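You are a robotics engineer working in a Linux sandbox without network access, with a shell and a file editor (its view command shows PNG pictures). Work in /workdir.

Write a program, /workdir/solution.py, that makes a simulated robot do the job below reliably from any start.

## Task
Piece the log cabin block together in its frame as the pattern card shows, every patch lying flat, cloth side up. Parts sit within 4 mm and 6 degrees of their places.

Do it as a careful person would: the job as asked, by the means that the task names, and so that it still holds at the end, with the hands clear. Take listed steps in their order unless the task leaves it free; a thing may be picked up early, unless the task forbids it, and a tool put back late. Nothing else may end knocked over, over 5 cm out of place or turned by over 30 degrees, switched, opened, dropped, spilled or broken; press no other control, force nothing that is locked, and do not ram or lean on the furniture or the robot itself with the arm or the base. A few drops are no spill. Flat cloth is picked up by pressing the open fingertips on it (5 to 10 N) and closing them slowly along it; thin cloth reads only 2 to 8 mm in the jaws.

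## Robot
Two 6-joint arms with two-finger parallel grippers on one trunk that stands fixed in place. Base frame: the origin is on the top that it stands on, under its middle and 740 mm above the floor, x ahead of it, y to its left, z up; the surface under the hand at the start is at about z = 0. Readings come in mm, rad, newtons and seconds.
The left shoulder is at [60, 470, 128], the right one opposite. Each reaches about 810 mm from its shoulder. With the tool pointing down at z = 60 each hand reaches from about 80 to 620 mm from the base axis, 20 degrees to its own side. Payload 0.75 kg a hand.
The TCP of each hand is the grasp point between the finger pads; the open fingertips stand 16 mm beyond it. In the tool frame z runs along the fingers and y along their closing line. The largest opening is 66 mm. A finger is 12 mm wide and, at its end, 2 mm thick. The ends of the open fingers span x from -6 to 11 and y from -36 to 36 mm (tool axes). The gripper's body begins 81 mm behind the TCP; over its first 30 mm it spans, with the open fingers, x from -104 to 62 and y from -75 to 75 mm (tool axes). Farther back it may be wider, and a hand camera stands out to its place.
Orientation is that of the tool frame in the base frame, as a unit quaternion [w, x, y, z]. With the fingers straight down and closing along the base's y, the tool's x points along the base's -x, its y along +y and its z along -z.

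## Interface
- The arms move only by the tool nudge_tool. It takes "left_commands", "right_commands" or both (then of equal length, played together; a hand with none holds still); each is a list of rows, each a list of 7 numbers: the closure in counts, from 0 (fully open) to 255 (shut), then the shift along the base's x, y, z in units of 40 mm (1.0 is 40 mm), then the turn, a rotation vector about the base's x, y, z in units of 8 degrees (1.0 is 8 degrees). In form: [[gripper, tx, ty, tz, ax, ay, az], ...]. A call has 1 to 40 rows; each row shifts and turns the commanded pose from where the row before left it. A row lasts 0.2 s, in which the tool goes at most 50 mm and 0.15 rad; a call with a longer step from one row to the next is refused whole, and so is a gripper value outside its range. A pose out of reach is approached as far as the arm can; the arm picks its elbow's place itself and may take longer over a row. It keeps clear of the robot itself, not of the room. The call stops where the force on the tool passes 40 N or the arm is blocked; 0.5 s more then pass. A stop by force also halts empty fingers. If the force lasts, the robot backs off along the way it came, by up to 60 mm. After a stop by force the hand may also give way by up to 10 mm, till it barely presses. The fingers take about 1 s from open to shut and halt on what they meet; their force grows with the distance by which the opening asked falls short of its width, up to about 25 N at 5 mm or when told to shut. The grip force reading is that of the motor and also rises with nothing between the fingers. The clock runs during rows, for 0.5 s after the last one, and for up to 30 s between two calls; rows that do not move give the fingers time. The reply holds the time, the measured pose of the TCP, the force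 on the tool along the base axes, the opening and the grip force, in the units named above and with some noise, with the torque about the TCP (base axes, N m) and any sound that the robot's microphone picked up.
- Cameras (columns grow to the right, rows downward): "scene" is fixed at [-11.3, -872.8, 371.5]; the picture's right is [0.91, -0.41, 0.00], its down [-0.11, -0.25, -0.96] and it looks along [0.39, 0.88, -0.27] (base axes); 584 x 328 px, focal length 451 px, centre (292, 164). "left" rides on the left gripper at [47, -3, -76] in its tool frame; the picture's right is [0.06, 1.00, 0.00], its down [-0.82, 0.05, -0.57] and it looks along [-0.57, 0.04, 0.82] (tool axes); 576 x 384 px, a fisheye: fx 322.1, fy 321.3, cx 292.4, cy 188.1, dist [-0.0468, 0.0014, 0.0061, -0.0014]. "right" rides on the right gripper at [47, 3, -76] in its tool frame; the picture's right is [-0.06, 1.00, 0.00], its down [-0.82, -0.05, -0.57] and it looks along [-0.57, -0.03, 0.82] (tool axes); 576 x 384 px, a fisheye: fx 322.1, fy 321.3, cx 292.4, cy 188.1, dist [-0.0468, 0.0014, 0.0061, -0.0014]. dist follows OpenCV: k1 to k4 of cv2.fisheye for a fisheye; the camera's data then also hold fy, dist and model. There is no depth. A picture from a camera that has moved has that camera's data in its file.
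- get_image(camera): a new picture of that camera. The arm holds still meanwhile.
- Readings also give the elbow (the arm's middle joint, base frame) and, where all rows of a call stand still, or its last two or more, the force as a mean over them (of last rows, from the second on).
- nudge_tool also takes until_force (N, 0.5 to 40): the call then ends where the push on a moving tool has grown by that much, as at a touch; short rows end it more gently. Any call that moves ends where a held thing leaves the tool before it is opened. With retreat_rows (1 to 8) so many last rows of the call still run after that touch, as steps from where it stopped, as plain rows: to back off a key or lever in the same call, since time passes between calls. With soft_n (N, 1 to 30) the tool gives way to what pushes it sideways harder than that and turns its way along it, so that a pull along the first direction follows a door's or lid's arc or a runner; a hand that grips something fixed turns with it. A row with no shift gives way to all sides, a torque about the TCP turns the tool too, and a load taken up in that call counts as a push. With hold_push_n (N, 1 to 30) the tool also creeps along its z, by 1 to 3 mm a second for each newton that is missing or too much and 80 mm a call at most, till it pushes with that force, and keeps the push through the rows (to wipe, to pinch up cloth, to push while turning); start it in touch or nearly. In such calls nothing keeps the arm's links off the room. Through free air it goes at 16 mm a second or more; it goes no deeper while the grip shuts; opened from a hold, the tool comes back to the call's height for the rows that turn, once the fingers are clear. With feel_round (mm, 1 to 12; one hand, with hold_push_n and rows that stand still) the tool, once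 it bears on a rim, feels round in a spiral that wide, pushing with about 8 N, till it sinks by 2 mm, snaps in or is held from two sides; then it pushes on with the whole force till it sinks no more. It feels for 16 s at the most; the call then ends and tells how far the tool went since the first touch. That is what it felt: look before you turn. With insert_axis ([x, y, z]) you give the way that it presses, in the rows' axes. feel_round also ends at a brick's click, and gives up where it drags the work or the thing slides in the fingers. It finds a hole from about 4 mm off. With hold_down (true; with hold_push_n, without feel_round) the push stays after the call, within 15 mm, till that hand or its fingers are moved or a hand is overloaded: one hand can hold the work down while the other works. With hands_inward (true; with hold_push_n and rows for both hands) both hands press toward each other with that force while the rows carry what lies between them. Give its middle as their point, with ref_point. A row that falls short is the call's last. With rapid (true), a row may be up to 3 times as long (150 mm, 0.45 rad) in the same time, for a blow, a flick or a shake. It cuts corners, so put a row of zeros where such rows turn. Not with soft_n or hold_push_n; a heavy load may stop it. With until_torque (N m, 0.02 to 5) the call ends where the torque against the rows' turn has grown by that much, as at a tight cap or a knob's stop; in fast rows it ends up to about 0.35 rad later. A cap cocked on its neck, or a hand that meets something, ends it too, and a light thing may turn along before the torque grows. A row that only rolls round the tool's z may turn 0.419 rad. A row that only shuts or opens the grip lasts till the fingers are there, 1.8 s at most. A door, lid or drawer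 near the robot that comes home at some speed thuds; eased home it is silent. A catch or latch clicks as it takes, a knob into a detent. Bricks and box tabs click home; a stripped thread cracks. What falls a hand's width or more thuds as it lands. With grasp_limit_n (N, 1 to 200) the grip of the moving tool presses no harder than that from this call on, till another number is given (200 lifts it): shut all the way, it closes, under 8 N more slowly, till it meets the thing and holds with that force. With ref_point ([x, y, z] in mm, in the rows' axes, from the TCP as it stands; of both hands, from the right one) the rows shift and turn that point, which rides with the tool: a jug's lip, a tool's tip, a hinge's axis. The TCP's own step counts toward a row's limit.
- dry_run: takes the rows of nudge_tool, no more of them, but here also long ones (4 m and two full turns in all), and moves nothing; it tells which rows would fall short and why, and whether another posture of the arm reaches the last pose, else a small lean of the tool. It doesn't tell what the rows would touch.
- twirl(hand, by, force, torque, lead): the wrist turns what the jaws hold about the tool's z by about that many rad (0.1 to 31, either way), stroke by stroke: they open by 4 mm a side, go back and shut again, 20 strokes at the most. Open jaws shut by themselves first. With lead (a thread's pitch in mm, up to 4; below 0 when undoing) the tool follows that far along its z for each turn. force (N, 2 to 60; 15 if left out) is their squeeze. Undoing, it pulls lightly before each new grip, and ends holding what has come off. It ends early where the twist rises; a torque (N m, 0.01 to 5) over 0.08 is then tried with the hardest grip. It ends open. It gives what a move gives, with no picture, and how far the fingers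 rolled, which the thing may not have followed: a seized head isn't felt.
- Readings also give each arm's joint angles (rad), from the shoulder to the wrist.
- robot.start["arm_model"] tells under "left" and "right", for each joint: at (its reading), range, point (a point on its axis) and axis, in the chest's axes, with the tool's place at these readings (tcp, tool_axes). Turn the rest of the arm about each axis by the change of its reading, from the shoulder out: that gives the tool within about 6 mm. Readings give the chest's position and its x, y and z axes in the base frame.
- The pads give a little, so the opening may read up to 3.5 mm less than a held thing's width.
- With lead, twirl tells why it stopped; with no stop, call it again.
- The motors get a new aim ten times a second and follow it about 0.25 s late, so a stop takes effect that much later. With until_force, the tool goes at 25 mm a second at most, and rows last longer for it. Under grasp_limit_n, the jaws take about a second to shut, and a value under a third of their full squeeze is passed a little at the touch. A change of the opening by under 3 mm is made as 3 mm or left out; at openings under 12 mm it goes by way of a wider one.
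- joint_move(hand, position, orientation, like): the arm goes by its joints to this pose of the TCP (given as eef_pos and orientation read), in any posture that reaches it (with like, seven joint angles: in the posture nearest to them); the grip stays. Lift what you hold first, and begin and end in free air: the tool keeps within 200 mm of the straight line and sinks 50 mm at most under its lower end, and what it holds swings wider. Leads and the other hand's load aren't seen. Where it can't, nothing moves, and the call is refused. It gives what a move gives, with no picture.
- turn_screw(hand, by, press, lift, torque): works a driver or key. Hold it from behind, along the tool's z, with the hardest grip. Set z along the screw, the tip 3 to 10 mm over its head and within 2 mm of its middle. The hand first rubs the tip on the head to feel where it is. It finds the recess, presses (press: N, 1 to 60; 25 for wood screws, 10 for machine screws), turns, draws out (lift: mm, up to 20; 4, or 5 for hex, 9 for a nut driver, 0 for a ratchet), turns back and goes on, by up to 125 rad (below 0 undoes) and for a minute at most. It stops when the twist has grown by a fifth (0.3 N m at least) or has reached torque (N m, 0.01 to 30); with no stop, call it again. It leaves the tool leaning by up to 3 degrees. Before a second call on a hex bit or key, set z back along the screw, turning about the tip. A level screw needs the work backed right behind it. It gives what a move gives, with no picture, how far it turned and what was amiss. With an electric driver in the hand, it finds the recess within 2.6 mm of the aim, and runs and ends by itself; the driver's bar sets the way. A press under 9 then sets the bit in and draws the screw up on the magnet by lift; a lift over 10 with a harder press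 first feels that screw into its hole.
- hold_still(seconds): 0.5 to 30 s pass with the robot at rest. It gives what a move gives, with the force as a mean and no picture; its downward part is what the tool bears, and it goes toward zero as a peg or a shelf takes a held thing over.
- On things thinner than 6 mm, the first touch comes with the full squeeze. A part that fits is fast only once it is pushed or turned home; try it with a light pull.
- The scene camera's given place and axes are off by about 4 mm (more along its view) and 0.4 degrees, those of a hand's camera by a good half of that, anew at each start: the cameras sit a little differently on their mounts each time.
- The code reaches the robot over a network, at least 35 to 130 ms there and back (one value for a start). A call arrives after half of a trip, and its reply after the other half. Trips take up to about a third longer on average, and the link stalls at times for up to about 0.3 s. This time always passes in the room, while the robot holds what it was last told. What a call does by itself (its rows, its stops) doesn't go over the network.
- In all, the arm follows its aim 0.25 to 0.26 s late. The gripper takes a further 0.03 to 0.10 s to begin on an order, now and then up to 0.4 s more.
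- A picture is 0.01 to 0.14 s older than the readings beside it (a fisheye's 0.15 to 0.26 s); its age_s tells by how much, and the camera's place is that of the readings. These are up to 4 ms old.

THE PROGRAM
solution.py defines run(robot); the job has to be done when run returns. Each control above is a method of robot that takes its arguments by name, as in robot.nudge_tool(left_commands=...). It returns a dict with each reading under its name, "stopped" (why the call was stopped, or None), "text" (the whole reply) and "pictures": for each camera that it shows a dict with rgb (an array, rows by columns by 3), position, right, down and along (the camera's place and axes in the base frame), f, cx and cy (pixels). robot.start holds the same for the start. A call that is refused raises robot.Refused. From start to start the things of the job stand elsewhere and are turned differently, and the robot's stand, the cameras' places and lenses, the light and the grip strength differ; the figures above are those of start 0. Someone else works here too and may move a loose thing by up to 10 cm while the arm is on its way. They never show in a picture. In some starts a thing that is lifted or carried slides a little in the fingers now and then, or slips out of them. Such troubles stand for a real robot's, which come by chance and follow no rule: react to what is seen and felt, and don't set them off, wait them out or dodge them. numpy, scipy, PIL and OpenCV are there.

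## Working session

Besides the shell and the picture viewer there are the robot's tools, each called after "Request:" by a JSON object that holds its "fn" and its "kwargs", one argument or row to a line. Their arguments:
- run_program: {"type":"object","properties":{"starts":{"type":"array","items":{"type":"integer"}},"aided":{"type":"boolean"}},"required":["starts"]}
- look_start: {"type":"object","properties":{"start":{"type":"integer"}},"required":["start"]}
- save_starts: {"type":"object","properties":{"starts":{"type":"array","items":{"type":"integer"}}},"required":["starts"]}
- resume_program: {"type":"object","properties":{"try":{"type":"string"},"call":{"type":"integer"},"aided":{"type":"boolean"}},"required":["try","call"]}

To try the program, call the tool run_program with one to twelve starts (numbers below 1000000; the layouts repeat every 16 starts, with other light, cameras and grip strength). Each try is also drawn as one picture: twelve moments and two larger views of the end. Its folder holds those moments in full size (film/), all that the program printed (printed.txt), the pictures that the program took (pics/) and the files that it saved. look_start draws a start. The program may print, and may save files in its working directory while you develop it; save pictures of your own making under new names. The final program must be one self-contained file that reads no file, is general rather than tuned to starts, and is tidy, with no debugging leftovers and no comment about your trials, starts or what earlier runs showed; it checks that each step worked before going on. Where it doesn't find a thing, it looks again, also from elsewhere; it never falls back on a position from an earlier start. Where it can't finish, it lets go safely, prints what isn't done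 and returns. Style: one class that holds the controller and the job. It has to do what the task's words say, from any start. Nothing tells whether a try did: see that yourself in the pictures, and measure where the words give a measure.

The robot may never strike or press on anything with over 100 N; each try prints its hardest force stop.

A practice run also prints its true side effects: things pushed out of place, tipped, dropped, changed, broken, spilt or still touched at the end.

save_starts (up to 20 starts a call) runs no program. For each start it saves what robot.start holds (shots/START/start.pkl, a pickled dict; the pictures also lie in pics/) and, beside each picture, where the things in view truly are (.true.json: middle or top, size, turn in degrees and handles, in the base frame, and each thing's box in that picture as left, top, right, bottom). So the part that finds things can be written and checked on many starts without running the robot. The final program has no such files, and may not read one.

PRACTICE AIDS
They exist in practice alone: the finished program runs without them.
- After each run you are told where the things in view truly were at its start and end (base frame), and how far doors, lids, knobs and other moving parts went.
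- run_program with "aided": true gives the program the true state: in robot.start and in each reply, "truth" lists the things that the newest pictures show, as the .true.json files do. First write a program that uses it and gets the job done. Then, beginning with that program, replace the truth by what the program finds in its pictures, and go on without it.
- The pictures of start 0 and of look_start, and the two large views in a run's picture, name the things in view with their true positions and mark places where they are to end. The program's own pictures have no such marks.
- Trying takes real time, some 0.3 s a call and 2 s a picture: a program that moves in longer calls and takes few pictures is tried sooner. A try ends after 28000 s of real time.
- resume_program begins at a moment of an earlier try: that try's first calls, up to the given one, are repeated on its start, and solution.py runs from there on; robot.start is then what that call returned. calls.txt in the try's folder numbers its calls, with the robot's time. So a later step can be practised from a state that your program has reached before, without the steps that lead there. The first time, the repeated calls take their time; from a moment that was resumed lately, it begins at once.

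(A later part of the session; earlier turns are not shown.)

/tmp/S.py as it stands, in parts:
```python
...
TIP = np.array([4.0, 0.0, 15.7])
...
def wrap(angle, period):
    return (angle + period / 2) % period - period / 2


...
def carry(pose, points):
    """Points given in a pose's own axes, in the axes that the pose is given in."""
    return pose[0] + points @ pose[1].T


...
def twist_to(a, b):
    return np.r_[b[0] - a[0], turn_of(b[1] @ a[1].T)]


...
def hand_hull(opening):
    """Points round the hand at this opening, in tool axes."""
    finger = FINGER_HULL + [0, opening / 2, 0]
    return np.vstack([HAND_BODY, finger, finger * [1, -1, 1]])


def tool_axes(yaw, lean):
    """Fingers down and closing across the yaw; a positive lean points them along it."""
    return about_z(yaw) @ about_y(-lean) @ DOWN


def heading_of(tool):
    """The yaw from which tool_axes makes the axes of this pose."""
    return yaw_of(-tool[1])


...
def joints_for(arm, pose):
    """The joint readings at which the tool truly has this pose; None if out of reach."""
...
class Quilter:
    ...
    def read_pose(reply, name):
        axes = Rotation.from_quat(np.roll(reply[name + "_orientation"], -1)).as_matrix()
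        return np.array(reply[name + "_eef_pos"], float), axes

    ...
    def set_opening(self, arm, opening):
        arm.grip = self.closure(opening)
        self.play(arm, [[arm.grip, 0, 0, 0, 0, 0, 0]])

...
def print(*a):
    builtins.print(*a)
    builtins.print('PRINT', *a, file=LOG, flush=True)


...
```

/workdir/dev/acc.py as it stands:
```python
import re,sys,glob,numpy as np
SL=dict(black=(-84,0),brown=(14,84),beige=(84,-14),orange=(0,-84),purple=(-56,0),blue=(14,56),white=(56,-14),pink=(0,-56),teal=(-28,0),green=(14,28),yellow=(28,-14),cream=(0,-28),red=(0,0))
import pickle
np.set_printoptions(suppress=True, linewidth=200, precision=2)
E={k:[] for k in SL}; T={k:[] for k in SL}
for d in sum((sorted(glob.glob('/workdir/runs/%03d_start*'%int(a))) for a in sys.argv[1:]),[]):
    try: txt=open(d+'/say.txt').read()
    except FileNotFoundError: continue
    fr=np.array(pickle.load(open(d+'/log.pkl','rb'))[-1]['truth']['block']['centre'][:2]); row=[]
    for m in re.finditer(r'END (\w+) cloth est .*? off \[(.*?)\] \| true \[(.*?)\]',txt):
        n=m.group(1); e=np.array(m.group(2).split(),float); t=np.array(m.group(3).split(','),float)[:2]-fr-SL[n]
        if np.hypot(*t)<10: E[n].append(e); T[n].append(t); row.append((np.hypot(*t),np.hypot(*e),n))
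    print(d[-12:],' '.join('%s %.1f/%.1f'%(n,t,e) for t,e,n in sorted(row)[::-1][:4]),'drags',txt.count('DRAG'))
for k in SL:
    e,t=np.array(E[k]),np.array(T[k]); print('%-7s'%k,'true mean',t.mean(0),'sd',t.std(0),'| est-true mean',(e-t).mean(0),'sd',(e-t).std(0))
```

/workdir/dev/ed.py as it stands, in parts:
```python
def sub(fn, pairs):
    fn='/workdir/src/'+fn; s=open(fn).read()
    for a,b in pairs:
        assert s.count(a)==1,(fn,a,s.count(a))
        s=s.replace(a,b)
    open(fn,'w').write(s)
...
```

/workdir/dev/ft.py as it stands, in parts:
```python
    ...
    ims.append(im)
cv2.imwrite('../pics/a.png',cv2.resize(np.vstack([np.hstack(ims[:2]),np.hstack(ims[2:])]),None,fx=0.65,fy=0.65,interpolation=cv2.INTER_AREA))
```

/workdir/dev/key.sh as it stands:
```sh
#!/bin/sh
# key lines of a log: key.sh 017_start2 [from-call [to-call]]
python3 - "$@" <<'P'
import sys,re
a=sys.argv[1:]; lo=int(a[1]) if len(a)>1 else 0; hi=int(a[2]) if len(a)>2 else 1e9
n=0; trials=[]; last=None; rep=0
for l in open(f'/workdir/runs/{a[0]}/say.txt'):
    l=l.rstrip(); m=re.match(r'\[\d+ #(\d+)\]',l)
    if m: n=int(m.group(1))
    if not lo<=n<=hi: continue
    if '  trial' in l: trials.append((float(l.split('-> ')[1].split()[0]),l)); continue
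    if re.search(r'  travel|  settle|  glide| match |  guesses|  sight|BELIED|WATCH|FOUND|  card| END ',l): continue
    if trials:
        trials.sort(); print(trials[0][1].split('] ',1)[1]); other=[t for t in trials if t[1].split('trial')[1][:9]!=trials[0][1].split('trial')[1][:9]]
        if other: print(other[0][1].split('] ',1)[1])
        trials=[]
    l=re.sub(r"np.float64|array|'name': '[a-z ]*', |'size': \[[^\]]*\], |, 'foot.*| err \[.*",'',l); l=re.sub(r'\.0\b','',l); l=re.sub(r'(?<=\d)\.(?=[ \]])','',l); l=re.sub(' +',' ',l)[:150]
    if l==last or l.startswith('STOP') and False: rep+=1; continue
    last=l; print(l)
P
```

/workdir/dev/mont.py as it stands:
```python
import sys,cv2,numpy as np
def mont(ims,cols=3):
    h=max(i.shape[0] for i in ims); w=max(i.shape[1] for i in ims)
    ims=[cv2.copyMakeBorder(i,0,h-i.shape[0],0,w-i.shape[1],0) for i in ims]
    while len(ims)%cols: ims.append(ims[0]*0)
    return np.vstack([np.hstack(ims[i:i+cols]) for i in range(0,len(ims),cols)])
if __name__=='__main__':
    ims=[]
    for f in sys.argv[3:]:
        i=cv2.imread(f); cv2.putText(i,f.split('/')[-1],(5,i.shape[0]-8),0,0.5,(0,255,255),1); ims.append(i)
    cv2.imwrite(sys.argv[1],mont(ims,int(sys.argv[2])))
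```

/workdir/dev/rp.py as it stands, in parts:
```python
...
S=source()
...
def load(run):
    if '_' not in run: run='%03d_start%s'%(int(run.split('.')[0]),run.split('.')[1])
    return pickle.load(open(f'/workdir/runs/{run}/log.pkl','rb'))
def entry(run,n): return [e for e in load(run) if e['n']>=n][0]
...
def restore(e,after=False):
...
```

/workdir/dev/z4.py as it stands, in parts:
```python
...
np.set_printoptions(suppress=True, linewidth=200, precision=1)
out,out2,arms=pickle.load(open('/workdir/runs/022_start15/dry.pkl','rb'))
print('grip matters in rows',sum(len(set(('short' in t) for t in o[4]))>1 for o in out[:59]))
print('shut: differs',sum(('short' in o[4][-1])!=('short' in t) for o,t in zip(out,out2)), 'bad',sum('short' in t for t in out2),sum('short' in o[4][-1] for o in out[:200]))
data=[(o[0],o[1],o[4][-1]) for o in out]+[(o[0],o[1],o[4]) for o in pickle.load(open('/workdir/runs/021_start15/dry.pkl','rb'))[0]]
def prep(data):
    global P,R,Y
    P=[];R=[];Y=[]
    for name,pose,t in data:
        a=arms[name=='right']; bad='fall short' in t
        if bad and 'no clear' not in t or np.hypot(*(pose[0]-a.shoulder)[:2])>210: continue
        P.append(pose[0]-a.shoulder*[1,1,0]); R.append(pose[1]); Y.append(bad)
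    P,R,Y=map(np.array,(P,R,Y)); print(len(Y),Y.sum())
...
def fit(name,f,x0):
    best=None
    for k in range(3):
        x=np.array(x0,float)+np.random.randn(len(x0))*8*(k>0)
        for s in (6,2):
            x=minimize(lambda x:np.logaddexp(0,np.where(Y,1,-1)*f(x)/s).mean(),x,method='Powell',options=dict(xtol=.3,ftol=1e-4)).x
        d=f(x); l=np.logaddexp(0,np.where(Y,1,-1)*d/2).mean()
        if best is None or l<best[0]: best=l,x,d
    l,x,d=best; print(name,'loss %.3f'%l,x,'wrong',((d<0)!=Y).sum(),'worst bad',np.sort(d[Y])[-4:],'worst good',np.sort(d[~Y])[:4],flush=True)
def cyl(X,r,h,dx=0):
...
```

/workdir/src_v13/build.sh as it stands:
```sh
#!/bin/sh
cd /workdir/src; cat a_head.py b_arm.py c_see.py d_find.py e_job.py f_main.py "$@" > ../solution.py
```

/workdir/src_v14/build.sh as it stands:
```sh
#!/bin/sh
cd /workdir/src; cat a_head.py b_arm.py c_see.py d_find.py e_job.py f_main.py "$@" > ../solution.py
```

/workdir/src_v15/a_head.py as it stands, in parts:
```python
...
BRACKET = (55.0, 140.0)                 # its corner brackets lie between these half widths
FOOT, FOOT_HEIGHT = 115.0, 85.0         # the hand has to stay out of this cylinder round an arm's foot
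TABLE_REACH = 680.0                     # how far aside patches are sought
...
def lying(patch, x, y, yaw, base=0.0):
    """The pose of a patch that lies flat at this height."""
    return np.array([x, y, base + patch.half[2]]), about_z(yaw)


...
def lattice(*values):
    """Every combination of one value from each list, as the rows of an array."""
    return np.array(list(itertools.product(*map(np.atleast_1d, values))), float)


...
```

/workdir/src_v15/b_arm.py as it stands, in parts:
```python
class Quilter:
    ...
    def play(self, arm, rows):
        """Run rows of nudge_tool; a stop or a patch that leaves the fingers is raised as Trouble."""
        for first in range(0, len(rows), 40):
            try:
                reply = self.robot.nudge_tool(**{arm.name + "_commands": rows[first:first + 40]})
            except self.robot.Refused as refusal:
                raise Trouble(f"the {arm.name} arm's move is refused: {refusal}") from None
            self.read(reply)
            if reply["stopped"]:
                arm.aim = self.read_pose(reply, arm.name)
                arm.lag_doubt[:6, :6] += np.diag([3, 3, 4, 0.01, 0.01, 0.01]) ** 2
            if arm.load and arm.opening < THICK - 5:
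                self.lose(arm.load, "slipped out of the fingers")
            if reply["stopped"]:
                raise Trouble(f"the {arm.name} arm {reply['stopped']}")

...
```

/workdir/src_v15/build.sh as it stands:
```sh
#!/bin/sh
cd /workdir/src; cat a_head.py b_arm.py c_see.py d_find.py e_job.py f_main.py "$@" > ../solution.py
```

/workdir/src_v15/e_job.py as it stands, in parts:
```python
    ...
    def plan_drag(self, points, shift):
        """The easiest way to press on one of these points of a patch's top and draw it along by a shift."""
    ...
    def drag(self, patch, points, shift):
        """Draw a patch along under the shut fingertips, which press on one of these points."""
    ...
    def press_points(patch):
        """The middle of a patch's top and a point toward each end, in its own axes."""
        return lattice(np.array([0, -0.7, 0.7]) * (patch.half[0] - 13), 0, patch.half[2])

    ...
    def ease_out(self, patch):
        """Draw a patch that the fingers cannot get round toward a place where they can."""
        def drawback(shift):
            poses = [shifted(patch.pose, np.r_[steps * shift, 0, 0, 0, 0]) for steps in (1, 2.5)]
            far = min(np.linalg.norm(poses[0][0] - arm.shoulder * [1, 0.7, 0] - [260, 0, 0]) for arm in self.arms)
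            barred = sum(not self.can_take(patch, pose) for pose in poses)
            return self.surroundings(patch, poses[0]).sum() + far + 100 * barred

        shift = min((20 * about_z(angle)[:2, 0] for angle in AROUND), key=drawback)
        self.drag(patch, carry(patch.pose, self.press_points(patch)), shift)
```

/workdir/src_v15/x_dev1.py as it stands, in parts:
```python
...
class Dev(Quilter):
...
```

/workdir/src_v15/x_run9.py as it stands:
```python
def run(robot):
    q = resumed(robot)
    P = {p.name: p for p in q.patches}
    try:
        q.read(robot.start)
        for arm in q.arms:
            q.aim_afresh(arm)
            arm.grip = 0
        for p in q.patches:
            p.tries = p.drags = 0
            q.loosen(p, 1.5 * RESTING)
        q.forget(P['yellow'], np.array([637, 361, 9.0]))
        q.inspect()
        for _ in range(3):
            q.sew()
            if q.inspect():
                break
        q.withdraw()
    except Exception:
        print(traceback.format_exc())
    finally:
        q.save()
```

```bash
cd /workdir/src; cat > x_run7.py <<'E'


def run(robot):
    q = Dev(robot)
    rng = np.random.default_rng(5)
    out = []
    for arm in q.arms:
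        q.set_opening(arm, 0)
        n = 0
        while n < 300:
            r_, b = rng.uniform(104, 140), rng.uniform(-1.7, 1.2) * np.sign(arm.shoulder[1])
            tip = np.r_[arm.shoulder[:2] + r_ * np.array([np.cos(b), np.sin(b)]), rng.uniform(6, 24) if n % 3 else rng.uniform(24, 60)]
            axes = tool_axes(b + np.radians(rng.uniform(-75, 75)), np.radians(rng.uniform(-42, 0)))
            pose = (tip - axes @ TIP, axes)
            j = joints_for(arm, pose)
            if j is None or abs(j[5]) > 2.7:
                continue
            n += 1
            step = twist_to(q.read_pose(robot.start, arm.name), pose)
            t = robot.dry_run(**{arm.name + '_commands': [[255, *(step / np.repeat([40, np.radians(8)], 3)).tolist()]]})['text']
            out.append((arm.name, pose, j, t))
    pickle.dump((out, q.arms), open('dry.pkl', 'wb'))
E
./build.sh x_dev1.py x_run7.py
```

```text
(no output)
```

Request:
{"fn": "run_program", "kwargs": {
  "starts": [15],
  "aided": true
}}

```text
start 15: the program ran to its end; ended at 70 s after 602 calls; force stops 0; side effects: none; picture: runs/036_start15/film.png
truly, at the start (base frame, mm): red patch square middle [447.0, 376.0, 9.0], turned -75.0 degrees; cream patch square middle [534.0, -354.0, 9.0], turned -141.0 degrees; yellow patch strip middle [534.0, 251.0, 9.0], turned -63.0 degrees; green patch strip middle [475.0, -355.0, 9.0], turned 65.0 degrees; teal patch strip middle [209.0, -366.0, 9.0], turned -86.0 degrees; pink patch strip middle [544.0, 373.0, 9.0], turned 165.0 degrees; white patch strip middle [243.0, -162.0, 9.0], turned -17.0 degrees; blue patch strip middle [158.0, 30.0, 9.0], turned -78.0 degrees; purple patch strip middle [190.0, 420.0, 9.0], turned 76.0 degrees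; orange patch strip middle [380.0, -339.0, 9.0], turned 82.0 degrees; beige patch strip middle [325.0, 284.0, 9.0], turned 26.0 degrees; brown patch strip middle [314.0, -227.0, 9.0], turned -2.0 degrees; black patch strip middle [261.0, 187.0, 9.0], turned -175.0 degrees; block frame middle [360.0, 5.0, 9.0], turned -90.0 degrees; pattern card middle [686.0, 10.0, 133.0], turned -92.0 degrees
truly, at the end (base frame, mm): red patch square middle [447.0, 376.0, 9.0], turned -75.0 degrees; cream patch square middle [534.0, -354.0, 9.0], turned -141.0 degrees; yellow patch strip middle [534.0, 251.0, 9.0], turned -63.0 degrees; green patch strip middle [475.0, -355.0, 9.0], turned 65.0 degrees; teal patch strip middle [209.0, -366.0, 9.0], turned -86.0 degrees; pink patch strip middle [544.0, 373.0, 9.0], turned 165.0 degrees; white patch strip middle [243.0, -162.0, 9.0], turned -17.0 degrees; blue patch strip middle [158.0, 30.0, 9.0], turned -78.0 degrees; purple patch strip middle [190.0, 420.0, 9.0], turned 76.0 degrees; orange patch strip middle [380.0, -339.0, 9.0], turned 82.0 degrees; beige patch strip middle [325.0, 284.0, 9.0], turned 26.0 degrees; brown patch strip middle [314.0, -227.0, 9.0], turned -2.0 degrees; black patch strip middle [261.0, 187.0, 9.0], turned -175.0 degrees; block frame middle [360.0, 5.0, 9.0], turned -90.0 degrees; pattern card middle [686.0, 10.0, 133.0], turned -92.0 degrees
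```

```bash
cd /workdir/dev; cat > ft4.py <<'E'
from rp import *
from scipy.optimize import minimize
np.set_printoptions(suppress=True, linewidth=200, precision=1)
out,out2,arms=pickle.load(open('/workdir/runs/022_start15/dry.pkl','rb'))
data=[(o[0],o[1],o[4][-1],66) for o in out]+[(o[0],o[1],o[4],66) for o in pickle.load(open('/workdir/runs/021_start15/dry.pkl','rb'))[0]]
data+=[(o[0],o[1],t,0) for o,t in zip(out,out2)]
new=pickle.load(open('/workdir/runs/036_start15/dry.pkl','rb'))[0]
n0=len(data)
data+=[(o[0],o[1],o[3],0) for o in new]
H=[];Y=[];N=[];I=[]
for k,(name,pose,t,op) in enumerate(data):
    a=arms[name=='right']; bad='fall short' in t
    if bad and ('no clear' not in t or 'joint' in t) or np.hypot(*(pose[0]-a.shoulder)[:2])>210: continue
    H.append(S.carry(pose,S.hand_hull(op))-a.shoulder*[1,1,0]); Y.append(bad); N.append(k>=n0)
    tip=S.carry(pose,S.TIP)-a.shoulder*[1,1,0]; r=np.hypot(*tip[:2]); b=np.arctan2(tip[1],tip[0])
    I.append((r,tip[2],np.degrees(b),np.degrees(np.arcsin(pose[1][:2,2]@tip[:2]/r)),np.degrees(S.wrap(S.heading_of(pose)-b,2*np.pi))))
H,Y,N,I=map(np.array,(H,Y,N,I)); print(len(Y),Y.sum(),N.sum(),Y[N].sum())
r,z=np.hypot(H[...,0],H[...,1]),H[...,2]
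def fit(name,f,x0):
    best=None
    for k in range(4):
        x=np.array(x0,float)+np.random.randn(len(x0))*6*(k>0)
        for s in (6,2):
            x=minimize(lambda x:np.logaddexp(0,np.where(Y,1,-1)*f(x)/s).mean(),x,method='Powell',options=dict(xtol=.3,ftol=1e-4)).x
        d=f(x); l=np.logaddexp(0,np.where(Y,1,-1)*d/2).mean()
        if best is None or l<best[0]: best=l,x,d
    l,x,d=best; print(name,'loss %.3f'%l,x,'wrong',((d<0)!=Y).sum(),'worst bad',np.sort(d[Y])[-6:],'worst good',np.sort(d[~Y])[:4],flush=True)
fit('max',lambda x:np.maximum(r-x[0],z-x[1]).min(1),[120,70])
fit('cone',lambda x:np.maximum(r-x[0]+z*x[2]/100,z-x[1]).min(1),[120,70,10])
fit('two',lambda x:np.minimum(np.maximum(r-x[0],z-x[1]),np.maximum(r-x[2],z-x[3])).min(1),[112,20,100,90])
fit('three',lambda x:np.minimum(np.minimum(np.maximum(r-x[0],z-x[1]),np.maximum(r-x[2],z-x[3])),r-x[4]).min(1),[112,20,100,90,55])
import matplotlib; matplotlib.use('Agg'); import matplotlib.pyplot as plt
f,ax=plt.subplots(1,3,figsize=(15,5))
for m,c in ((N&~Y,'g'),(N&Y,'r')):
    ax[0].scatter(I[m,0],I[m,3],c=c,s=9); ax[1].scatter(I[m,0],I[m,1],c=c,s=9); ax[2].scatter(I[m,0]*np.cos(np.radians(I[m,2])),I[m,0]*np.sin(np.radians(I[m,2])),c=c,s=9)
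plt.savefig('../pics/a.png',dpi=80)
E
python3 ft4.py
```

```text
1919 962 548 326
max loss 0.178 [111.   84.7] wrong 141 worst bad [5.3 5.5 6.1 7.3 9.  9.2] worst good [-11.2 -11.1 -10.1 -10.1]
cone loss 0.177 [110.2  84.3  -1.6] wrong 138 worst bad [5.2 5.4 5.9 7.2 8.7 9.6] worst good [-10.9 -10.5 -10.4 -10.1]
two loss 0.171 [107.6  85.  111.9  76.6] wrong 137 worst bad [4.7 5.3 6.5 7.3 8.1 8.8] worst good [-12.  -10.9 -10.8  -9. ]
three loss 0.171 [ 111.9   76.8  107.7   85.  -126.7] wrong 135 worst bad [4.7 5.3 6.5 7.2 8.1 8.8] worst good [-12.  -10.9 -10.8  -9. ]Traceback (most recent call last):
  File "/workdir/dev/ft4.py", line 32, in <module>
    import matplotlib; matplotlib.use('Agg'); import matplotlib.pyplot as plt
    ^^^^^^^^^^^^^^^^^
ModuleNotFoundError: No module named 'matplotlib'
```

```bash
cd /workdir/dev; sed -i '/^import matplotlib/,$d; /^fit(/d' ft4.py; cat >> ft4.py <<'E'
for hl,hh in ((0,25),(25,50),(50,80)):
    print('heading',hl,hh)
    for lo in range(-42,0,7):
        m=N&(I[:,1]<26)&(np.abs(I[:,4])>=hl)&(np.abs(I[:,4])<hh)
        lean=I[:,3]/np.maximum(np.cos(np.radians(I[:,4])),0.2)
        m&=(lean>=lo)&(lean<lo+7)
        o=np.argsort(I[m,0]); print(lo,' '.join(('%d%s'%(r_,'x' if y else '+')) for r_,y in zip(I[m,0][o],Y[m][o])))
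d=np.maximum(r-115,z-85).min(1)
m=N&(I[:,1]<26)
for lo in range(-20,14,2): k=m&(d>=lo)&(d<lo+2); print(lo,k.sum(),Y[k].sum())
E
python3 ft4.py
```

```text
1919 962 548 326
heading 0 25
-42 104x 106x 107x 108x 108x 110x 113+ 114x 115+ 116+ 119+ 122+ 123+ 126+ 127+ 129+ 131+ 131+ 132+ 134+ 135+ 136+ 136+ 138+ 138+
-35 106x 107x 107x 108x 108x 109x 111x 113+ 114x 114+ 115x 115x 116+ 119x 120+ 121+ 121+ 121+ 123+ 125+ 129+ 131+ 134+ 136+
-28 107x 108+ 111x 112x 112x 112x 115x 117+ 117x 120+ 124+ 126+ 128+ 128+ 130+ 133+ 135+ 136+ 137+ 139+
-21 105x 106x 108x 109x 110x 112x 113x 113x 119x 119+ 120+ 122+ 125+ 125+ 127+ 135+ 136+
-14 104x 104x 105x 106x 106x 107x 107x 112x 113x 114x 116x 117+ 118+ 118+ 118x 119x 119x 120x 124x 130+ 139+
-7 105x 106x 110x 110x 112x 113x 118x 118x 120x 123x 127x 131+ 133x 133x 139+
heading 25 50
-42 104x 105+ 105x 107x 108x 110+ 116+ 116+ 117+ 121+ 127+ 127+ 130+ 130+ 136+ 138+
-35 104x 104x 104x 104x 110x 110x 112x 113+ 114x 117+ 123+ 125+ 125+ 125+ 128+ 129+ 133+ 135+ 135+ 138+
-28 105x 106x 115x 116x 118x 120+ 120x 122+ 123+ 123+ 126+ 128x 130+ 130+ 133+ 135+ 135+ 135+ 136+
-21 104x 104x 107x 107x 108x 111x 111x 112+ 116x 117x 118x 119x 122+ 129x 130x 134+ 134+ 136+ 139+ 139+
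-14 108x 108x 109x 109x 111x 113x 113x 115x 115x 116x 117x 118x 120x 121x 126x 128x 130x 130x 133x 134+ 134+ 136+ 137+ 138+
-7 105x 108x 108x 110x 110x 114x 117x 117x 120x 121x 122x 124x 126x 126x 128x 129x 129x 130x 131x 132+ 136x 137+
heading 50 80
-42 104x 105x 106x 110x 112x 113x 114x 116x 118+ 119x 119+ 120+ 120x 121x 121+ 122+ 123x 129+ 135+ 139+
-35 104x 105x 106x 109x 111x 112x 112x 113x 114x 115x 116x 117x 117x 124x 125x 125x 127+ 127x 129+ 130+ 133+ 133x 134+ 135+ 136+ 139+
-28 104x 104x 107x 107x 107x 110x 110x 111x 112x 113x 116x 118x 119x 122x 124+ 125x 125x 128+ 130+ 133+ 138+
-21 104x 104x 108x 108x 110x 111x 111x 114x 115x 120x 120x 126x 127x 128x 129+ 133x 133+ 137+ 139+
-14 104x 105x 105x 107x 108x 108x 108x 108x 109x 111x 113x 113x 115x 118x 119x 120x 123x 123x 123x 124x 128x 132+ 135+ 136x
-7 108x 109x 110x 110x 110x 111x 112x 112x 117x 118x 119x 120x 120x 125x 127x 130+ 130x 132x 132x 133x 136x
-20 14 14
-18 24 24
-16 16 15
-14 22 21
-12 23 21
-10 28 26
-8 34 26
-6 24 15
-4 22 13
-2 11 3
0 19 7
2 18 0
4 10 0
6 18 0
8 7 0
10 7 0
12 5 0
```

```bash
cd /workdir/dev; python3 - <<'E'
from ed import *
sub('../src/a_head.py',[("FOOT, FOOT_HEIGHT = 115.0, 85.0 ","FOOT, FOOT_HEIGHT = 112.0, 85.0 ")])
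sub('../src/e_job.py',[("""        self.drag(patch, carry(patch.pose, self.press_points(patch)), shift)
""","""        tops = carry(patch.pose, self.press_points(patch))
        if self.plan_drag(tops, shift).cost == np.inf:
            tops = carry(patch.pose, lattice((0, -1, 1), (0, -1, 1), 1) * (patch.half - [5, 5, 0]))
        self.drag(patch, tops, shift)
""")])
E
cat ed.py | head -20; cat mkstate.py; cat > ft5.py <<'E'
from rp import *
e=entry('035_start84',164); q,view=restore(e,True)
o=q.P['orange']; o.unsure=False
def fake(patch,points,shift):
    m=q.plan_drag(points,shift); print('  drag',len(points),shift.round(),round(m.cost,2),m.arm.name,S.carry(m.pose,S.TIP).round(),'lean',np.degrees(np.arccos(-m.pose[1][2,2])).round(),'heading',np.degrees(S.heading_of(m.pose)).round())
q.drag=fake
q.ease_out(o)
for name in ('red','green','teal','black'):
    p=q.P[name]; keep=p.pose
    for b in (-70,-45,-22,0,22,45,68,90):
        for r in (114,118):
            u=np.radians(b); p.pose=S.lying(p,60+r*np.cos(u),470+r*np.sin(u),u+np.pi/2); print(name,b,r,end=''); q.ease_out(p)
    p.pose=keep
E
python3 ft5.py
```

```text
def sub(fn, pairs):
    fn='/workdir/src/'+fn; s=open(fn).read()
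    for a,b in pairs:
        assert s.count(a)==1,(fn,a,s.count(a))
        s=s.replace(a,b)
    open(fn,'w').write(s)
def between(fn, a, b, new):
    fn='/workdir/src/'+fn; s=open(fn).read()
    assert s.count(a)==1,(fn,a,s.count(a))
    i=s.index(a); j=s.index(b,i+1) if b else len(s)
    open(fn,'w').write(s[:i]+new+s[j:])
"""mkstate.py run n -> src/x_state.py holding the controller's state after the look at call n"""
from rp import *
import base64,zlib
e=entry(sys.argv[1],int(sys.argv[2])); st=copy.deepcopy(e['state'])
if 'after' in e:
    for a,x in zip(st['arms'],e['after']['errors']): a.errors=x.copy()
    for b in [st['frame'],*st['patches']]: b.pose=e['after']['poses'][b.name]
lens={}
for x in load(sys.argv[1]):
    lens[x['arm']]={k:v for k,v in x['picture'].items() if k!='rgb'}
open('/workdir/src/x_state.py','w').write('''

import base64, zlib
def resumed(robot):
    st, lens = pickle.loads(zlib.decompress(base64.b64decode(%r)))
    q = Dev.__new__(Dev)
    q.__dict__.update(st)
    q.robot, q.record, q.idents = Spy(robot), [], []
    for a in q.arms:
        a.lens = dict(lens[a.name], rgb=np.zeros((384, 576, 3)))
        a.blind = q.finger_mask(a, FULL_OPENING)
    return q
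'''%base64.b64encode(zlib.compress(pickle.dumps((st,lens)))))
print(e['n'])
  drag 9 [17. 10.] 4.92 right [ 128. -342.   18.] lean 0.0 heading 60.0
red -70 114  drag 9 [ 17. -10.] inf left [ 91. 368.  18.] lean 30.0 heading -0.0
red -70 118  drag 9 [20.  0.] 11.52 left [ 86. 348.  18.] lean 20.0 heading -90.0
red -45 114  drag 9 [ 17. -10.] inf left [132. 394.  18.] lean 30.0 heading -0.0
red -45 118  drag 9 [ 17. -10.] inf left [135. 391.  18.] lean 30.0 heading -0.0
red -22 114  drag 9 [ 17. -10.] inf left [158. 432.  18.] lean 30.0 heading -0.0
red -22 118  drag 9 [ 17. -10.] inf left [161. 431.  18.] lean 30.0 heading -0.0
red 0 114  drag 9 [ 17. -10.] inf left [166. 475.  18.] lean 30.0 heading -0.0
red 0 118  drag 9 [ 17. -10.] inf left [170. 475.  18.] lean 30.0 heading -0.0
red 22 114  drag 9 [ 17. -10.] inf left [158. 517.  18.] lean 30.0 heading -0.0
red 22 118  drag 9 [ 17. -10.] inf left [161. 519.  18.] lean 30.0 heading -0.0
red 45 114  drag 9 [20.  0.] inf left [131. 551.  18.] lean 30.0 heading -0.0
red 45 118  drag 9 [20.  0.] inf left [134. 553.  18.] lean 30.0 heading -0.0
red 68 114  drag 9 [17. 10.] inf left [ 95. 571.  18.] lean 30.0 heading -0.0
red 68 118  drag 9 [20.  0.] 13.68 left [ 90. 590.  18.] lean 30.0 heading 60.0
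red 90 114  drag 9 [17. 10.] inf left [ 52. 579.  18.] lean 30.0 heading -0.0
red 90 118  drag 9 [17. 10.] inf left [ 52. 583.  18.] lean 30.0 heading -0.0
green -70 114  drag 9 [ 10. -17.] inf left [ 94. 371.  18.] lean 30.0 heading -0.0
green -70 118  drag 9 [ 10. -17.] inf left [ 96. 367.  18.] lean 30.0 heading -0.0
green -45 114  drag 9 [ 17. -10.] inf left [132. 394.  18.] lean 30.0 heading -0.0
green -45 118  drag 9 [ 17. -10.] inf left [135. 391.  18.] lean 30.0 heading -0.0
green -22 114  drag 9 [ 17. -10.] inf left [158. 432.  18.] lean 30.0 heading -0.0
green -22 118  drag 9 [ 17. -10.] inf left [161. 431.  18.] lean 30.0 heading -0.0
green 0 114  drag 9 [20.  0.] inf left [165. 470.  18.] lean 30.0 heading -0.0
green 0 118  drag 9 [ 17. -10.] inf left [170. 475.  18.] lean 30.0 heading -0.0
green 22 114  drag 9 [20.  0.] inf left [156. 513.  18.] lean 30.0 heading -0.0
green 22 118  drag 9 [20.  0.] inf left [160. 514.  18.] lean 30.0 heading -0.0
green 45 114  drag 9 [17. 10.] inf left [132. 546.  18.] lean 30.0 heading -0.0
green 45 118  drag 9 [17. 10.] inf left [135. 549.  18.] lean 30.0 heading -0.0
green 68 114  drag 9 [10. 17.] inf left [ 98. 568.  18.] lean 30.0 heading -0.0
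green 68 118  drag 9 [10. 17.] inf left [ 99. 571.  18.] lean 30.0 heading -0.0
green 90 114  drag 9 [ 0. 20.] inf left [ 60. 575.  18.] lean 30.0 heading -0.0
green 90 118  drag 9 [10. 17.] inf left [ 55. 580.  18.] lean 30.0 heading -0.0
teal -70 114  drag 9 [ 10. -17.] inf left [ 94. 371.  18.] lean 30.0 heading -0.0
teal -70 118  drag 9 [ 10. -17.] inf left [ 96. 367.  18.] lean 30.0 heading -0.0
teal -45 114  drag 9 [ 17. -10.] inf left [132. 394.  18.] lean 30.0 heading -0.0
teal -45 118  drag 9 [ 17. -10.] 14.32 left [115. 359.  18.] lean 30.0 heading -60.0
teal -22 114  drag 9 [ 17. -10.] inf left [158. 432.  18.] lean 30.0 heading -0.0
teal -22 118  drag 9 [ 17. -10.] inf left [161. 431.  18.] lean 30.0 heading -0.0
teal 0 114  drag 9 [20.  0.] inf left [165. 470.  18.] lean 30.0 heading -0.0
teal 0 118  drag 9 [ 17. -10.] 11.78 left [178. 511.  18.] lean 20.0 heading 30.0
teal 22 114  drag 9 [20.  0.] inf left [156. 513.  18.] lean 30.0 heading -0.0
teal 22 118  drag 9 [20.  0.] 11.97 left [154. 551.  18.] lean 20.0 heading 30.0
teal 45 114  drag 9 [17. 10.] inf left [132. 546.  18.] lean 30.0 heading -0.0
teal 45 118  drag 9 [17. 10.] 14.32 left [115. 581.  18.] lean 30.0 heading 60.0
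teal 68 114  drag 9 [10. 17.] inf left [ 98. 568.  18.] lean 30.0 heading -0.0
teal 68 118  drag 9 [10. 17.] inf left [ 99. 571.  18.] lean 30.0 heading -0.0
teal 90 114  drag 9 [ 0. 20.] inf left [ 60. 575.  18.] lean 30.0 heading -0.0
teal 90 118  drag 9 [10. 17.] 12.09 left [ 19. 588.  18.] lean 20.0 heading 120.0
black -70 114  drag 9 [ 10. -17.] 5.34 left [188. 388.  18.] lean 0.0 heading -30.0
black -70 118  drag 3 [ 10. -17.] 12.67 left [ 40. 347.  18.] lean 20.0 heading -90.0
black -45 114  drag 9 [ 17. -10.] 5.57 left [210. 450.  18.] lean 0.0 heading -0.0
black -45 118  drag 3 [ 17. -10.] 12.57 left [ 93. 349.  18.] lean 20.0 heading -60.0
black -22 114  drag 9 [ 17. -10.] 5.33 left [137. 339.  18.] lean 0.0 heading -60.0
black -22 118  drag 3 [ 17. -10.] 12.38 left [183. 485.  18.] lean 20.0 heading -0.0
black 0 114  drag 9 [20.  0.] 5.63 left [181. 562.  18.] lean 0.0 heading 30.0
black 0 118  drag 3 [ 17. -10.] 11.89 left [170. 534.  18.] lean 20.0 heading 30.0
black 22 114  drag 9 [20.  0.] 5.25 left [137. 602.  18.] lean 0.0 heading 60.0
black 22 118  drag 3 [20.  0.] 12.27 left [138. 569.  18.] lean 20.0 heading 60.0
black 45 114  drag 9 [17. 10.] 5.57 left [210. 490.  18.] lean 0.0 heading -0.0
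black 45 118  drag 3 [17. 10.] 12.57 left [ 93. 591.  18.] lean 20.0 heading 60.0
black 68 114  drag 9 [10. 17.] 5.22 left [191. 547.  18.] lean 0.0 heading 30.0
black 68 118  drag 3 [10. 17.] 12.69 left [ 45. 593.  18.] lean 20.0 heading 90.0
black 90 114  drag 9 [ 0. 20.] 5.73 left [152. 591.  18.] lean 0.0 heading 60.0
black 90 118  drag 3 [10. 17.] 12.2 left [ -4. 580.  18.] lean 20.0 heading 120.0
```

```bash
cd /workdir/dev; python3 - <<'E'
from ed import *
sub('e_job.py',[("self.plan_drag(tops, shift).cost == np.inf:\n            tops","self.plan_drag(tops, shift).cost > 8:  # only its rim may be within easy reach\n            tops")])
E
git -C /workdir status 2>/dev/null | head -1; grep -n "FOOT" ../src/a_head.py; grep -n "easy reach" -B4 -A3 ../src/e_job.py; python3 mkstate.py 035_start84 164; cd ../src; sed -e "/q.forget(P/d; /^        q.inspect()/d" x_run9.py > x_run10.py; sed -i "s/        for _ in range(3):/        P['orange'].unsure = False\n        for _ in range(3):/" x_run10.py; cat x_run10.py; ./build.sh x_dev1.py x_state.py x_run10.py
```

```text
37:FOOT, FOOT_HEIGHT = 112.0, 85.0         # the hand has to stay out of this cylinder round an arm's foot
371-            return self.surroundings(patch, poses[0]).sum() + far + 100 * barred
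372-
373-        shift = min((20 * about_z(angle)[:2, 0] for angle in AROUND), key=drawback)
374-        tops = carry(patch.pose, self.press_points(patch))
375:        if self.plan_drag(tops, shift).cost > 8:  # only its rim may be within easy reach
376-            tops = carry(patch.pose, lattice((0, -1, 1), (0, -1, 1), 1) * (patch.half - [5, 5, 0]))
377-        self.drag(patch, tops, shift)
164


def run(robot):
    q = resumed(robot)
    P = {p.name: p for p in q.patches}
    try:
        q.read(robot.start)
        for arm in q.arms:
            q.aim_afresh(arm)
            arm.grip = 0
        for p in q.patches:
            p.tries = p.drags = 0
            q.loosen(p, 1.5 * RESTING)
        P['orange'].unsure = False
        for _ in range(3):
            q.sew()
            if q.inspect():
                break
        q.withdraw()
    except Exception:
        print(traceback.format_exc())
    finally:
        q.save()
```

Request:
{"fn": "resume_program", "kwargs": {
  "try": "035_start84",
  "call": 164,
  "aided": true
}}

```text
start 84: the program ran to its end; ended at 924 s after 361 calls; force stops 0; side effects: none; picture: runs/037_start84/film.png
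truly, at the start (base frame, mm): red patch square middle [269.0, 434.0, 9.0], turned 37.0 degrees; cream patch square middle [467.0, -151.0, 9.0], turned -58.0 degrees; yellow patch strip middle [549.0, 300.0, 9.0], turned -172.0 degrees; green patch strip middle [520.0, -265.0, 9.0], turned -102.0 degrees; teal patch strip middle [369.0, -218.0, 9.0], turned 9.0 degrees; pink patch strip middle [412.0, 345.0, 9.0], turned 80.0 degrees; white patch strip middle [248.0, -190.0, 9.0], turned -19.0 degrees; blue patch strip middle [316.0, 311.0, 9.0], turned 113.0 degrees; purple patch strip middle [437.0, 494.0, 9.0], turned 63.0 degrees; orange patch strip middle [209.0, -348.0, 9.0], turned 122.0 degrees; beige patch strip middle [206.0, 302.0, 9.0], turned 64.0 degrees; brown patch strip middle [182.0, -34.0, 9.0], turned 72.0 degrees; black patch strip middle [417.0, 201.0, 9.0], turned 9.0 degrees; block frame middle [360.0, 5.0, 9.0], turned -90.0 degrees; pattern card middle [657.0, 14.0, 133.0], turned -90.0 degrees
truly, at the end (base frame, mm): red patch square middle [361.0, 6.0, 17.0], turned -90.0 degrees; cream patch square middle [360.0, -25.0, 17.0], turned 0.0 degrees; yellow patch strip middle [390.0, -8.0, 17.0], turned 91.0 degrees; green patch strip middle [374.0, 34.0, 17.0], turned 0.0 degrees; teal patch strip middle [330.0, 6.0, 17.0], turned 90.0 degrees; pink patch strip middle [361.0, -53.0, 17.0], turned 0.0 degrees; white patch strip middle [418.0, -8.0, 17.0], turned -90.0 degrees; blue patch strip middle [375.0, 63.0, 17.0], turned -180.0 degrees; purple patch strip middle [303.0, 5.0, 17.0], turned -90.0 degrees; orange patch strip middle [360.0, -80.0, 17.0], turned -180.0 degrees; beige patch strip middle [446.0, -9.0, 17.0], turned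 -90.0 degrees; brown patch strip middle [373.0, 90.0, 17.0], turned -180.0 degrees; black patch strip middle [275.0, 5.0, 17.0], turned -90.0 degrees
The block is pieced together.
```

```bash
cd /workdir; dev/key.sh 037_start84 | head -14; echo; dev/key.sh 035_start91 | grep -n -B6 -A4 "fell short"; echo; dev/key.sh 035_start88 | tail -32; cd dev; python3 acc.py 35
```

```text
[345 #0] ==== orange no plan
[345 #0] DRAG orange [ 153.05 -401.54 18 ] [17.32 10 ]
[369 #12] MEASURED orange cloth est [ 174.1 -389.9 9 ] yaw 117.9 tilt 0 | true [173, -389, 9] 118 tilt 0
[369 #12] ==== orange no plan
[369 #12] DRAG orange [ 174.06 -389.91 17.99] [17.32 10 ]
[393 #24] MEASURED orange cloth est [ 194.4 -377 9 ] yaw 117.8 tilt 0 | true [194, -377, 9] 118 tilt 0
[393 #24] ==== orange right cost 4 lay lean -5 [ 5.35 0 16.47] 35 [361 -79 17] 1.4s
[439 #51] MEASURED orange cloth est [360.4 -80.3 17.2] yaw 0.2 tilt 0 off [-0.6 -1.6] | true [360, -80, 17] -180 tilt 0
[439 #51] ==== purple left cost 0 lay lean 0 [ 4 0 16.7] 46 [305 5 17] 0.3s
[486 #82] MEASURED purple cloth est [303.9 2.7 17.2] yaw -89.7 tilt 0 off [-1 -2.6] | true [304, 3, 17] -90 tilt 0
[486 #82] ==== blue left cost 0 lay lean 0 [ 4 0 16.7] 46 [375 61 17] 0.3s
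[530 #116] MEASURED blue cloth est [374.9 62.7 17 ] yaw 0 tilt 0 off [0.3 1.2] | true [375, 63, 17] -180 tilt 0
[530 #116] ==== white right cost 0.4 lay lean -5 [ 5.35 0 16.47] 46 [417 -8 17] 0.4s
[578 #148] MEASURED white cloth est [417.2 -8.3 17 ] yaw -89.6 tilt 0 off [0.3 0.1] | true [417, -9, 17] -90 tilt 0

21-[456 #252] ==== pink left cost 3.5 set_down lean 5 [ 2.62 0 17.16] 46 [168 -16 9] 1.7s
22-[495 #271] MEASURED pink cloth est [168.3 -17.3 9 ] yaw -89.9 tilt 0 | true [165, -18, 9] -90 tilt 0
23-[495 #271] ==== pink right cost 0 lay lean 0 [ 4 0 16.7] 46 [364 -99 17] 0.5s
24-STOP stopped in row 14 (right hand): the held thing left the tool; the commanded pose is now the measured one
25-PRINT the pink patch slipped out of the fingers
26-[519 #284] IDENTIFY pink [326 -75 64] 0
27:PRINT the right arm fell short of [323 -28 230]
28-[524 #285] IDENTIFY pink [326 -75 64] 0
29-  trial T cloth 0.00 -> -0.19 [289. -43.  36.] tilt 1
30-  trial   cloth 0.00 -> 1.45 [367. -99.  12.] tilt 11
31-[545 #294] MEASURED pink cloth est [289.1 -42.7 35.3] yaw 29.5 tilt 0 | true [285, -43, 35] -151 tilt 0

[374 #192] ==== purple left cost 0 lay lean 0 [ 4 0 16.7] 46 [312 5 17] 0.3s
[420 #220] MEASURED purple cloth est [310.6 2.8 17.2] yaw -89.7 tilt 0 off [-1.1 -1.9] | true [303, 3, 17] -90 tilt 0
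[420 #220] ==== blue left cost 0 lay lean 0 [ 4 0 16.7] 46 [381 61 17] 0.3s
[467 #249] MEASURED blue cloth est [382.6 63.7 19.4] yaw 1 tilt 5.4 off [1.3 2.5] | true [376, 63, 17] 0 tilt 0
[467 #249] ==== blue no plan
[467 #249] DRAG blue [382.38 62.88 28.34] [-1.84 -3.67]
[491 #265] MEASURED blue cloth est [381.1 60.2 17.2] yaw 1.6 tilt 0 off [-0.2 -1 ] | true [374, 60, 17] 1 tilt 0
[491 #265] DRAG blue [381.13 60.2 26.23] [0.17 2.8 ]
[508 #278] MEASURED blue cloth est [381 61.2 17.2] yaw 1.7 tilt 0 off [-0.3 -0 ] | true [374, 61, 17] 1 tilt 0
[508 #278] ==== white right cost 0.6 lay lean -10 [ 6.67 0 16.11] 46 [424 -8 17] 0.3s
[549 #304] MEASURED white cloth est [425 -9.1 17.2] yaw -89.3 tilt 0 off [ 1.1 -0.6] | true [418, -10, 17] -90 tilt 0
[549 #304] ==== pink left cost 2 lay lean -15 [ 7.93 0 15.65] 46 [368 -51 17] 0.3s
[593 #334] MEASURED pink cloth est [369 -52.1 17.2] yaw -179.5 tilt 0 off [ 0.8 -1.2] | true [362, -52, 17] 0 tilt 0
[593 #334] ==== teal right cost 0.4 lay lean 5 [ 2.62 0 17.16] 46 [340 5 17] 0.2s
[637 #365] MEASURED teal cloth est [338.7 3.6 17.2] yaw 90.5 tilt 0 off [-1.1 -1.3] | true [331, 4, 17] -90 tilt 0
[637 #365] ==== green right cost 1.4 lay lean -15 [ 7.93 0 15.65] 46 [382 33 17] 0.2s
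[680 #389] MEASURED green cloth est [381.5 32 17.3] yaw 179.4 tilt 0 off [-0 -1.2] | true [375, 32, 17] -1 tilt 0
[680 #389] DRAG green [381.53 31.99 26.26] [0.01 2.69]
[706 #405] MEASURED green cloth est [381.8 33.4 17.2] yaw 179.6 tilt 0 off [0.2 0.2] | true [375, 33, 17] -1 tilt 0
[706 #405] ==== yellow left cost 0.5 lay lean -5 [ 5.35 0 16.47] 46 [396 -9 17] 0.1s
[748 #431] MEASURED yellow cloth est [396 -8.4 17.3] yaw 89.4 tilt 0 off [0.1 0.3] | true [389, -8, 17] 89 tilt 0
[748 #431] DRAG yellow [396.01 -8.39 26.29] [ 1.39 -0.29]
[779 #450] MEASURED yellow cloth est [396.7 -9.1 17.3] yaw 89.8 tilt 0 off [ 0.8 -0.4] | true [389, -9, 17] 89 tilt 0
[779 #450] ==== cream right cost 0 lay lean 0 [ 4 0 16.7] 46 [368 -23 17] 0.1s
[811 #475] MEASURED cream cloth est [367.9 -24.9 17.3] yaw 92 tilt 0 off [-0.1 -2 ] | true [361, -25, 17] 92 tilt 0
[811 #475] ==== red left cost 0.1 lay lean 0 [ 4 0 16.7] 46 [368 5 17] 0.1s
[851 #498] MEASURED red cloth est [367.9 4.7 17.3] yaw -179.8 tilt 0 off [ 0.1 -0.4] | true [361, 5, 17] -180 tilt 0
[851 #498] DRAG purple [309.72 2.37 26.24] [2.09 2.31]
[870 #512] MEASURED purple cloth est [313.9 6.1 17.3] yaw -89.4 tilt 0 off [2.2 1.4] | true [307, 7, 17] -90 tilt 0
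[879 #516] DRAG purple [314.24 6.06 26.31] [-2.44 -1.38]
[901 #532] MEASURED purple cloth est [313.3 4.2 17.3] yaw -89.5 tilt 0 off [ 1.5 -0.5] | true [307, 5, 17] -90 tilt 0
PRINT The block is pieced together.
/035_start82 white 2.2/2.1 teal 2.2/1.7 blue 2.2/1.7 black 2.2/1.2 drags 0
/035_start83 white 3.6/2.6 green 3.2/2.4 cream 2.8/2.4 pink 2.2/2.4 drags 1
/035_start84 purple 2.2/2.2 blue 2.2/1.9 teal 2.2/1.7 brown 2.2/1.5 drags 26
/035_start85 pink 2.2/2.4 purple 2.2/2.3 beige 2.2/2.1 brown 2.2/1.9 drags 3
/035_start86 white 3.2/2.1 blue 3.2/2.1 yellow 3.0/2.5 purple 2.8/2.2 drags 1
/035_start87 cream 2.2/1.9 blue 2.2/1.9 white 2.2/1.8 brown 2.2/1.6 drags 1
/035_start88 pink 2.8/2.6 cream 2.2/2.2 white 2.2/2.0 brown 2.2/1.3 drags 6
/035_start89 blue 2.2/2.0 brown 2.2/0.5 pink 2.0/2.2 white 2.0/2.1 drags 0
/035_start90 green 3.2/2.1 purple 2.2/2.5 teal 2.2/1.7 beige 2.2/1.3 drags 1
/035_start91 teal 3.0/2.4 pink 2.8/2.7 purple 2.8/1.8 black 2.2/1.7 drags 0
/035_start92 teal 3.2/2.5 green 3.0/2.3 pink 2.0/1.8 purple 2.0/1.7 drags 1
/035_start93 green 2.2/2.5 purple 2.2/2.3 brown 2.2/2.3 yellow 2.2/2.1 drags 5
black   true mean [-1.33  0.  ] sd [0.47 0.71] | est-true mean [ 0.18 -0.28] sd [0.49 0.61]
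brown   true mean [-1.25  1.42] sd [0.72 0.49] | est-true mean [ 0.22 -0.99] sd [0.41 0.48]
beige   true mean [1.08 1.  ] sd [0.28 0.82] | est-true mean [ 0.06 -0.71] sd [0.41 0.24]
orange  true mean [ 0.   -0.91] sd [0.74 0.29] | est-true mean [-0.23 -0.65] sd [0.6  0.33]
purple  true mean [-1.67  0.  ] sd [1.11 1.  ] | est-true mean [ 0.04 -0.34] sd [0.19 0.39]
blue    true mean [-0.08  1.92] sd [0.76 0.49] | est-true mean [ 0.36 -0.31] sd [0.49 0.3 ]
white   true mean [1.67 0.42] sd [0.62 1.19] | est-true mean [-0.1  -0.51] sd [0.41 0.48]
pink    true mean [-0.17 -1.58] sd [1.14 0.64] | est-true mean [-0.12 -0.18] sd [0.35 0.39]
teal    true mean [-1.42  0.42] sd [1.26 0.76] | est-true mean [ 0.18 -0.53] sd [0.36 0.33]
green   true mean [-0.17  1.92] sd [0.9  0.76] | est-true mean [ 0.16 -0.47] sd [0.4  0.33]
yellow  true mean [1.   0.33] sd [1.   0.85] | est-true mean [ 0.34 -0.56] sd [0.5  0.29]
cream   true mean [ 0.08 -1.25] sd [0.86 0.83] | est-true mean [-0.07 -0.26] sd [0.4  0.34]
red     true mean [0.08 0.42] sd [0.86 0.76] | est-true mean [ 0.02 -0.49] sd [0.32 0.23]
```

```bash
cd /workdir; grep -n -B14 -A8 "fell short" runs/035_start91/say.txt | cut -c1-220; sed -n 280,290p runs/035_start91/calls.txt; cat src/x_dev1.py | head -70
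```

```text
271-[495 #270]   travel l [205.  22. 126.] err [ 0.4 -0.8  0.3] [-4.  6.  2.]
272-[495 #271] match l dcam [-0.  -0.2 -0.3] [-1.  0.  1.] sh81 bla:7789 blu:8--9 bro:-6-8 fra:7777 ora:899- pin:9899 pur:9898
273-[495 #271] MEASURED pink cloth est [168.3 -17.3   9. ] yaw -89.9 tilt 0.0 | true [165.0, -18.0, 9.0] -90.0 tilt 0 err [ 3.3  0.7 -0. ]
274-[495 #271] ==== pink right cost 0.0 lay lean 0 [ 4.   0.  16.7] 46.0 [364. -99.  17.] 0.5s
275-[500 #272]   travel l [301. 471. 258.] err [1.2 1.1 0.1] [ 1. -5.  2.]
276-[504 #273]   travel r [169. -65. 111.] err [-2.6  0.4 -0.1] [3. 1. 2.]
277-[504 #274] match r dcam [-0.4 -0.  -0.9] [-4. -3. -0.] sh80 bla:86-- fra:8687 ora:989- pin:9887 pur:887- whi:-7--
278-[507 #276]   travel r [170. -14.  53.] err [ 1.5  0.3 -0.1] [-0.  1. -0.]
279-[507 #277] match r dcam [-0.  -0.  -0.1] [-0.  0.  0.] sh84 bla:88-- blu:-5-- fra:--87 pin:988- pur:89--
280-[509 #278]   settle True (0.8 -0.0 0.0|-0)
281-[512 #281]   settle True (-0.2 1.0 0.8|0) (0.1 -0.1 -0.8|4) (0.1 -0.4 -0.1|-2)
282-STOP stopped in row 14 (right hand): the held thing left the tool; the commanded pose is now the measured one
283-PRINT the pink patch slipped out of the fingers
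284-[519 #284] IDENTIFY pink [326. -75.  64.] 0.0
285:PRINT the right arm fell short of [323. -28. 230.]
286-[524 #285] IDENTIFY pink [326. -75.  64.] 0.0
287-[525 #286]   travel r [323. -25. 227.] err [-0.1  2.5 -3.2] [-5.  6. -0.]
288-[530 #288]   travel r [278. -79. 229.] err [-0.3 -1.  -1.4] [-2. -4. -3.]
289-[536 #290]   travel r [ 354. -115.  230.] err [ 1.8  0.6 -0.4] [11. -9. -0.]
290-[536 #291]   trial   cloth 0.00 -> 1.45 [367. -99.  12.] tilt 11
291-[536 #291]   guesses pink cloth 0.27[290. -42.  35.] wood 0.74[364. -15.  17.] side 1.11[291. -46.  30.]
292-[536 #291]   guesses pink wood 0.74[364. -15.  17.] cloth 1.27[290. -42.  35.] side 1.62[297. -37.  30.]
293-[536 #291]   trial T cloth 0.00 -> -0.19 [289. -43.  36.] tilt 1
280 511.0 s nudge_tool
281 511.9 s nudge_tool
282 512.9 s nudge_tool
283 514.7 s nudge_tool
284 518.6 s nudge_tool
285 523.7 s nudge_tool
286 525.0 s nudge_tool
287 525.2 s get_image
288 529.5 s nudge_tool
289 529.8 s get_image
290 535.5 s nudge_tool


# ---- development harness
import pickle, copy, traceback, builtins
np.set_printoptions(suppress=True, linewidth=200, precision=2)
ORDER = "red cream yellow green teal pink white blue purple orange beige brown black".split()
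LOG = open('say.txt', 'w')


def print(*a):
    builtins.print(*a)
    builtins.print('PRINT', *a, file=LOG, flush=True)


class Spy:
    def __init__(self, robot):
        self.r, self.start, self.truth, self.t, self.n = robot, robot.start, {}, 0, 0
        self.note(robot.start)
        self.Refused = robot.Refused

    def note(self, reply):
        if 'truth' in reply:
            self.truth.update({t['name'].split()[0]: t for t in reply['truth']})
        self.t = reply.get('t', self.t)
        if reply.get('stopped'):
            builtins.print('STOP', reply['stopped'], file=LOG)
        self.reply = reply if 'left_contact_force' in reply else getattr(self, 'reply', None)
        return reply

    def __getattr__(self, name):
        if name == 'reply':
            raise AttributeError
        def call(**kw):
            self.n += 1
            return self.note(getattr(self.r, name)(**kw))
        return call


def sup(fit):
    return ' '.join(k[:3] + ':' + ''.join('-' if s is None else str(min(9, int(s * 10))) for s in v) for k, v in sorted(fit.support.items()))


class Dev(Quilter):
    def __init__(self, robot):
        super().__init__(Spy(robot))
        self.record, self.idents = [], []

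    def say(self, *a):
        builtins.print('[%.0f #%d]' % (self.robot.t, self.robot.n), *a, file=LOG, flush=True)

    def snap(self, arm):
        view = super().snap(arm)
        state = copy.deepcopy({k: v for k, v in self.__dict__.items() if k in ('arms', 'frame', 'patches', 'doubt', 'card', 'active')}, {id(x): None for a in self.arms for x in (a.lens, a.blind)})
        picture = dict(view.lens); picture['rgb'] = cv2.imencode('.png', picture['rgb'])[1]
        self.record.append(dict(n=self.robot.n, arm=arm.name, picture=picture, state=state, truth=dict(self.robot.truth)))
        return view

    def match(self, view, frame_seen=None):
        fit = super().match(view, frame_seen)
        d = twist_to(self.camera(view), camera_pose(view.arm, view.joints, view.arm.errors + fit.change[view.arm.index]))
        if not self.hush: self.say('match', view.arm.name[0], 'dcam', d[:3].round(1), (d[3:] * 1e3).round(0), 'sh%.0f' % (100 * fit.share), sup(fit))
        return fit

    def keep(self, fit):
        super().keep(fit)
        self.record[-1]['after'] = dict(errors=[a.errors.copy() for a in self.arms], poses={b.name: b.pose for b in [self.frame, *self.patches]})
        return fit

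    def compare(self, what, patch):
        t = self.robot.truth.get(patch.name)
```

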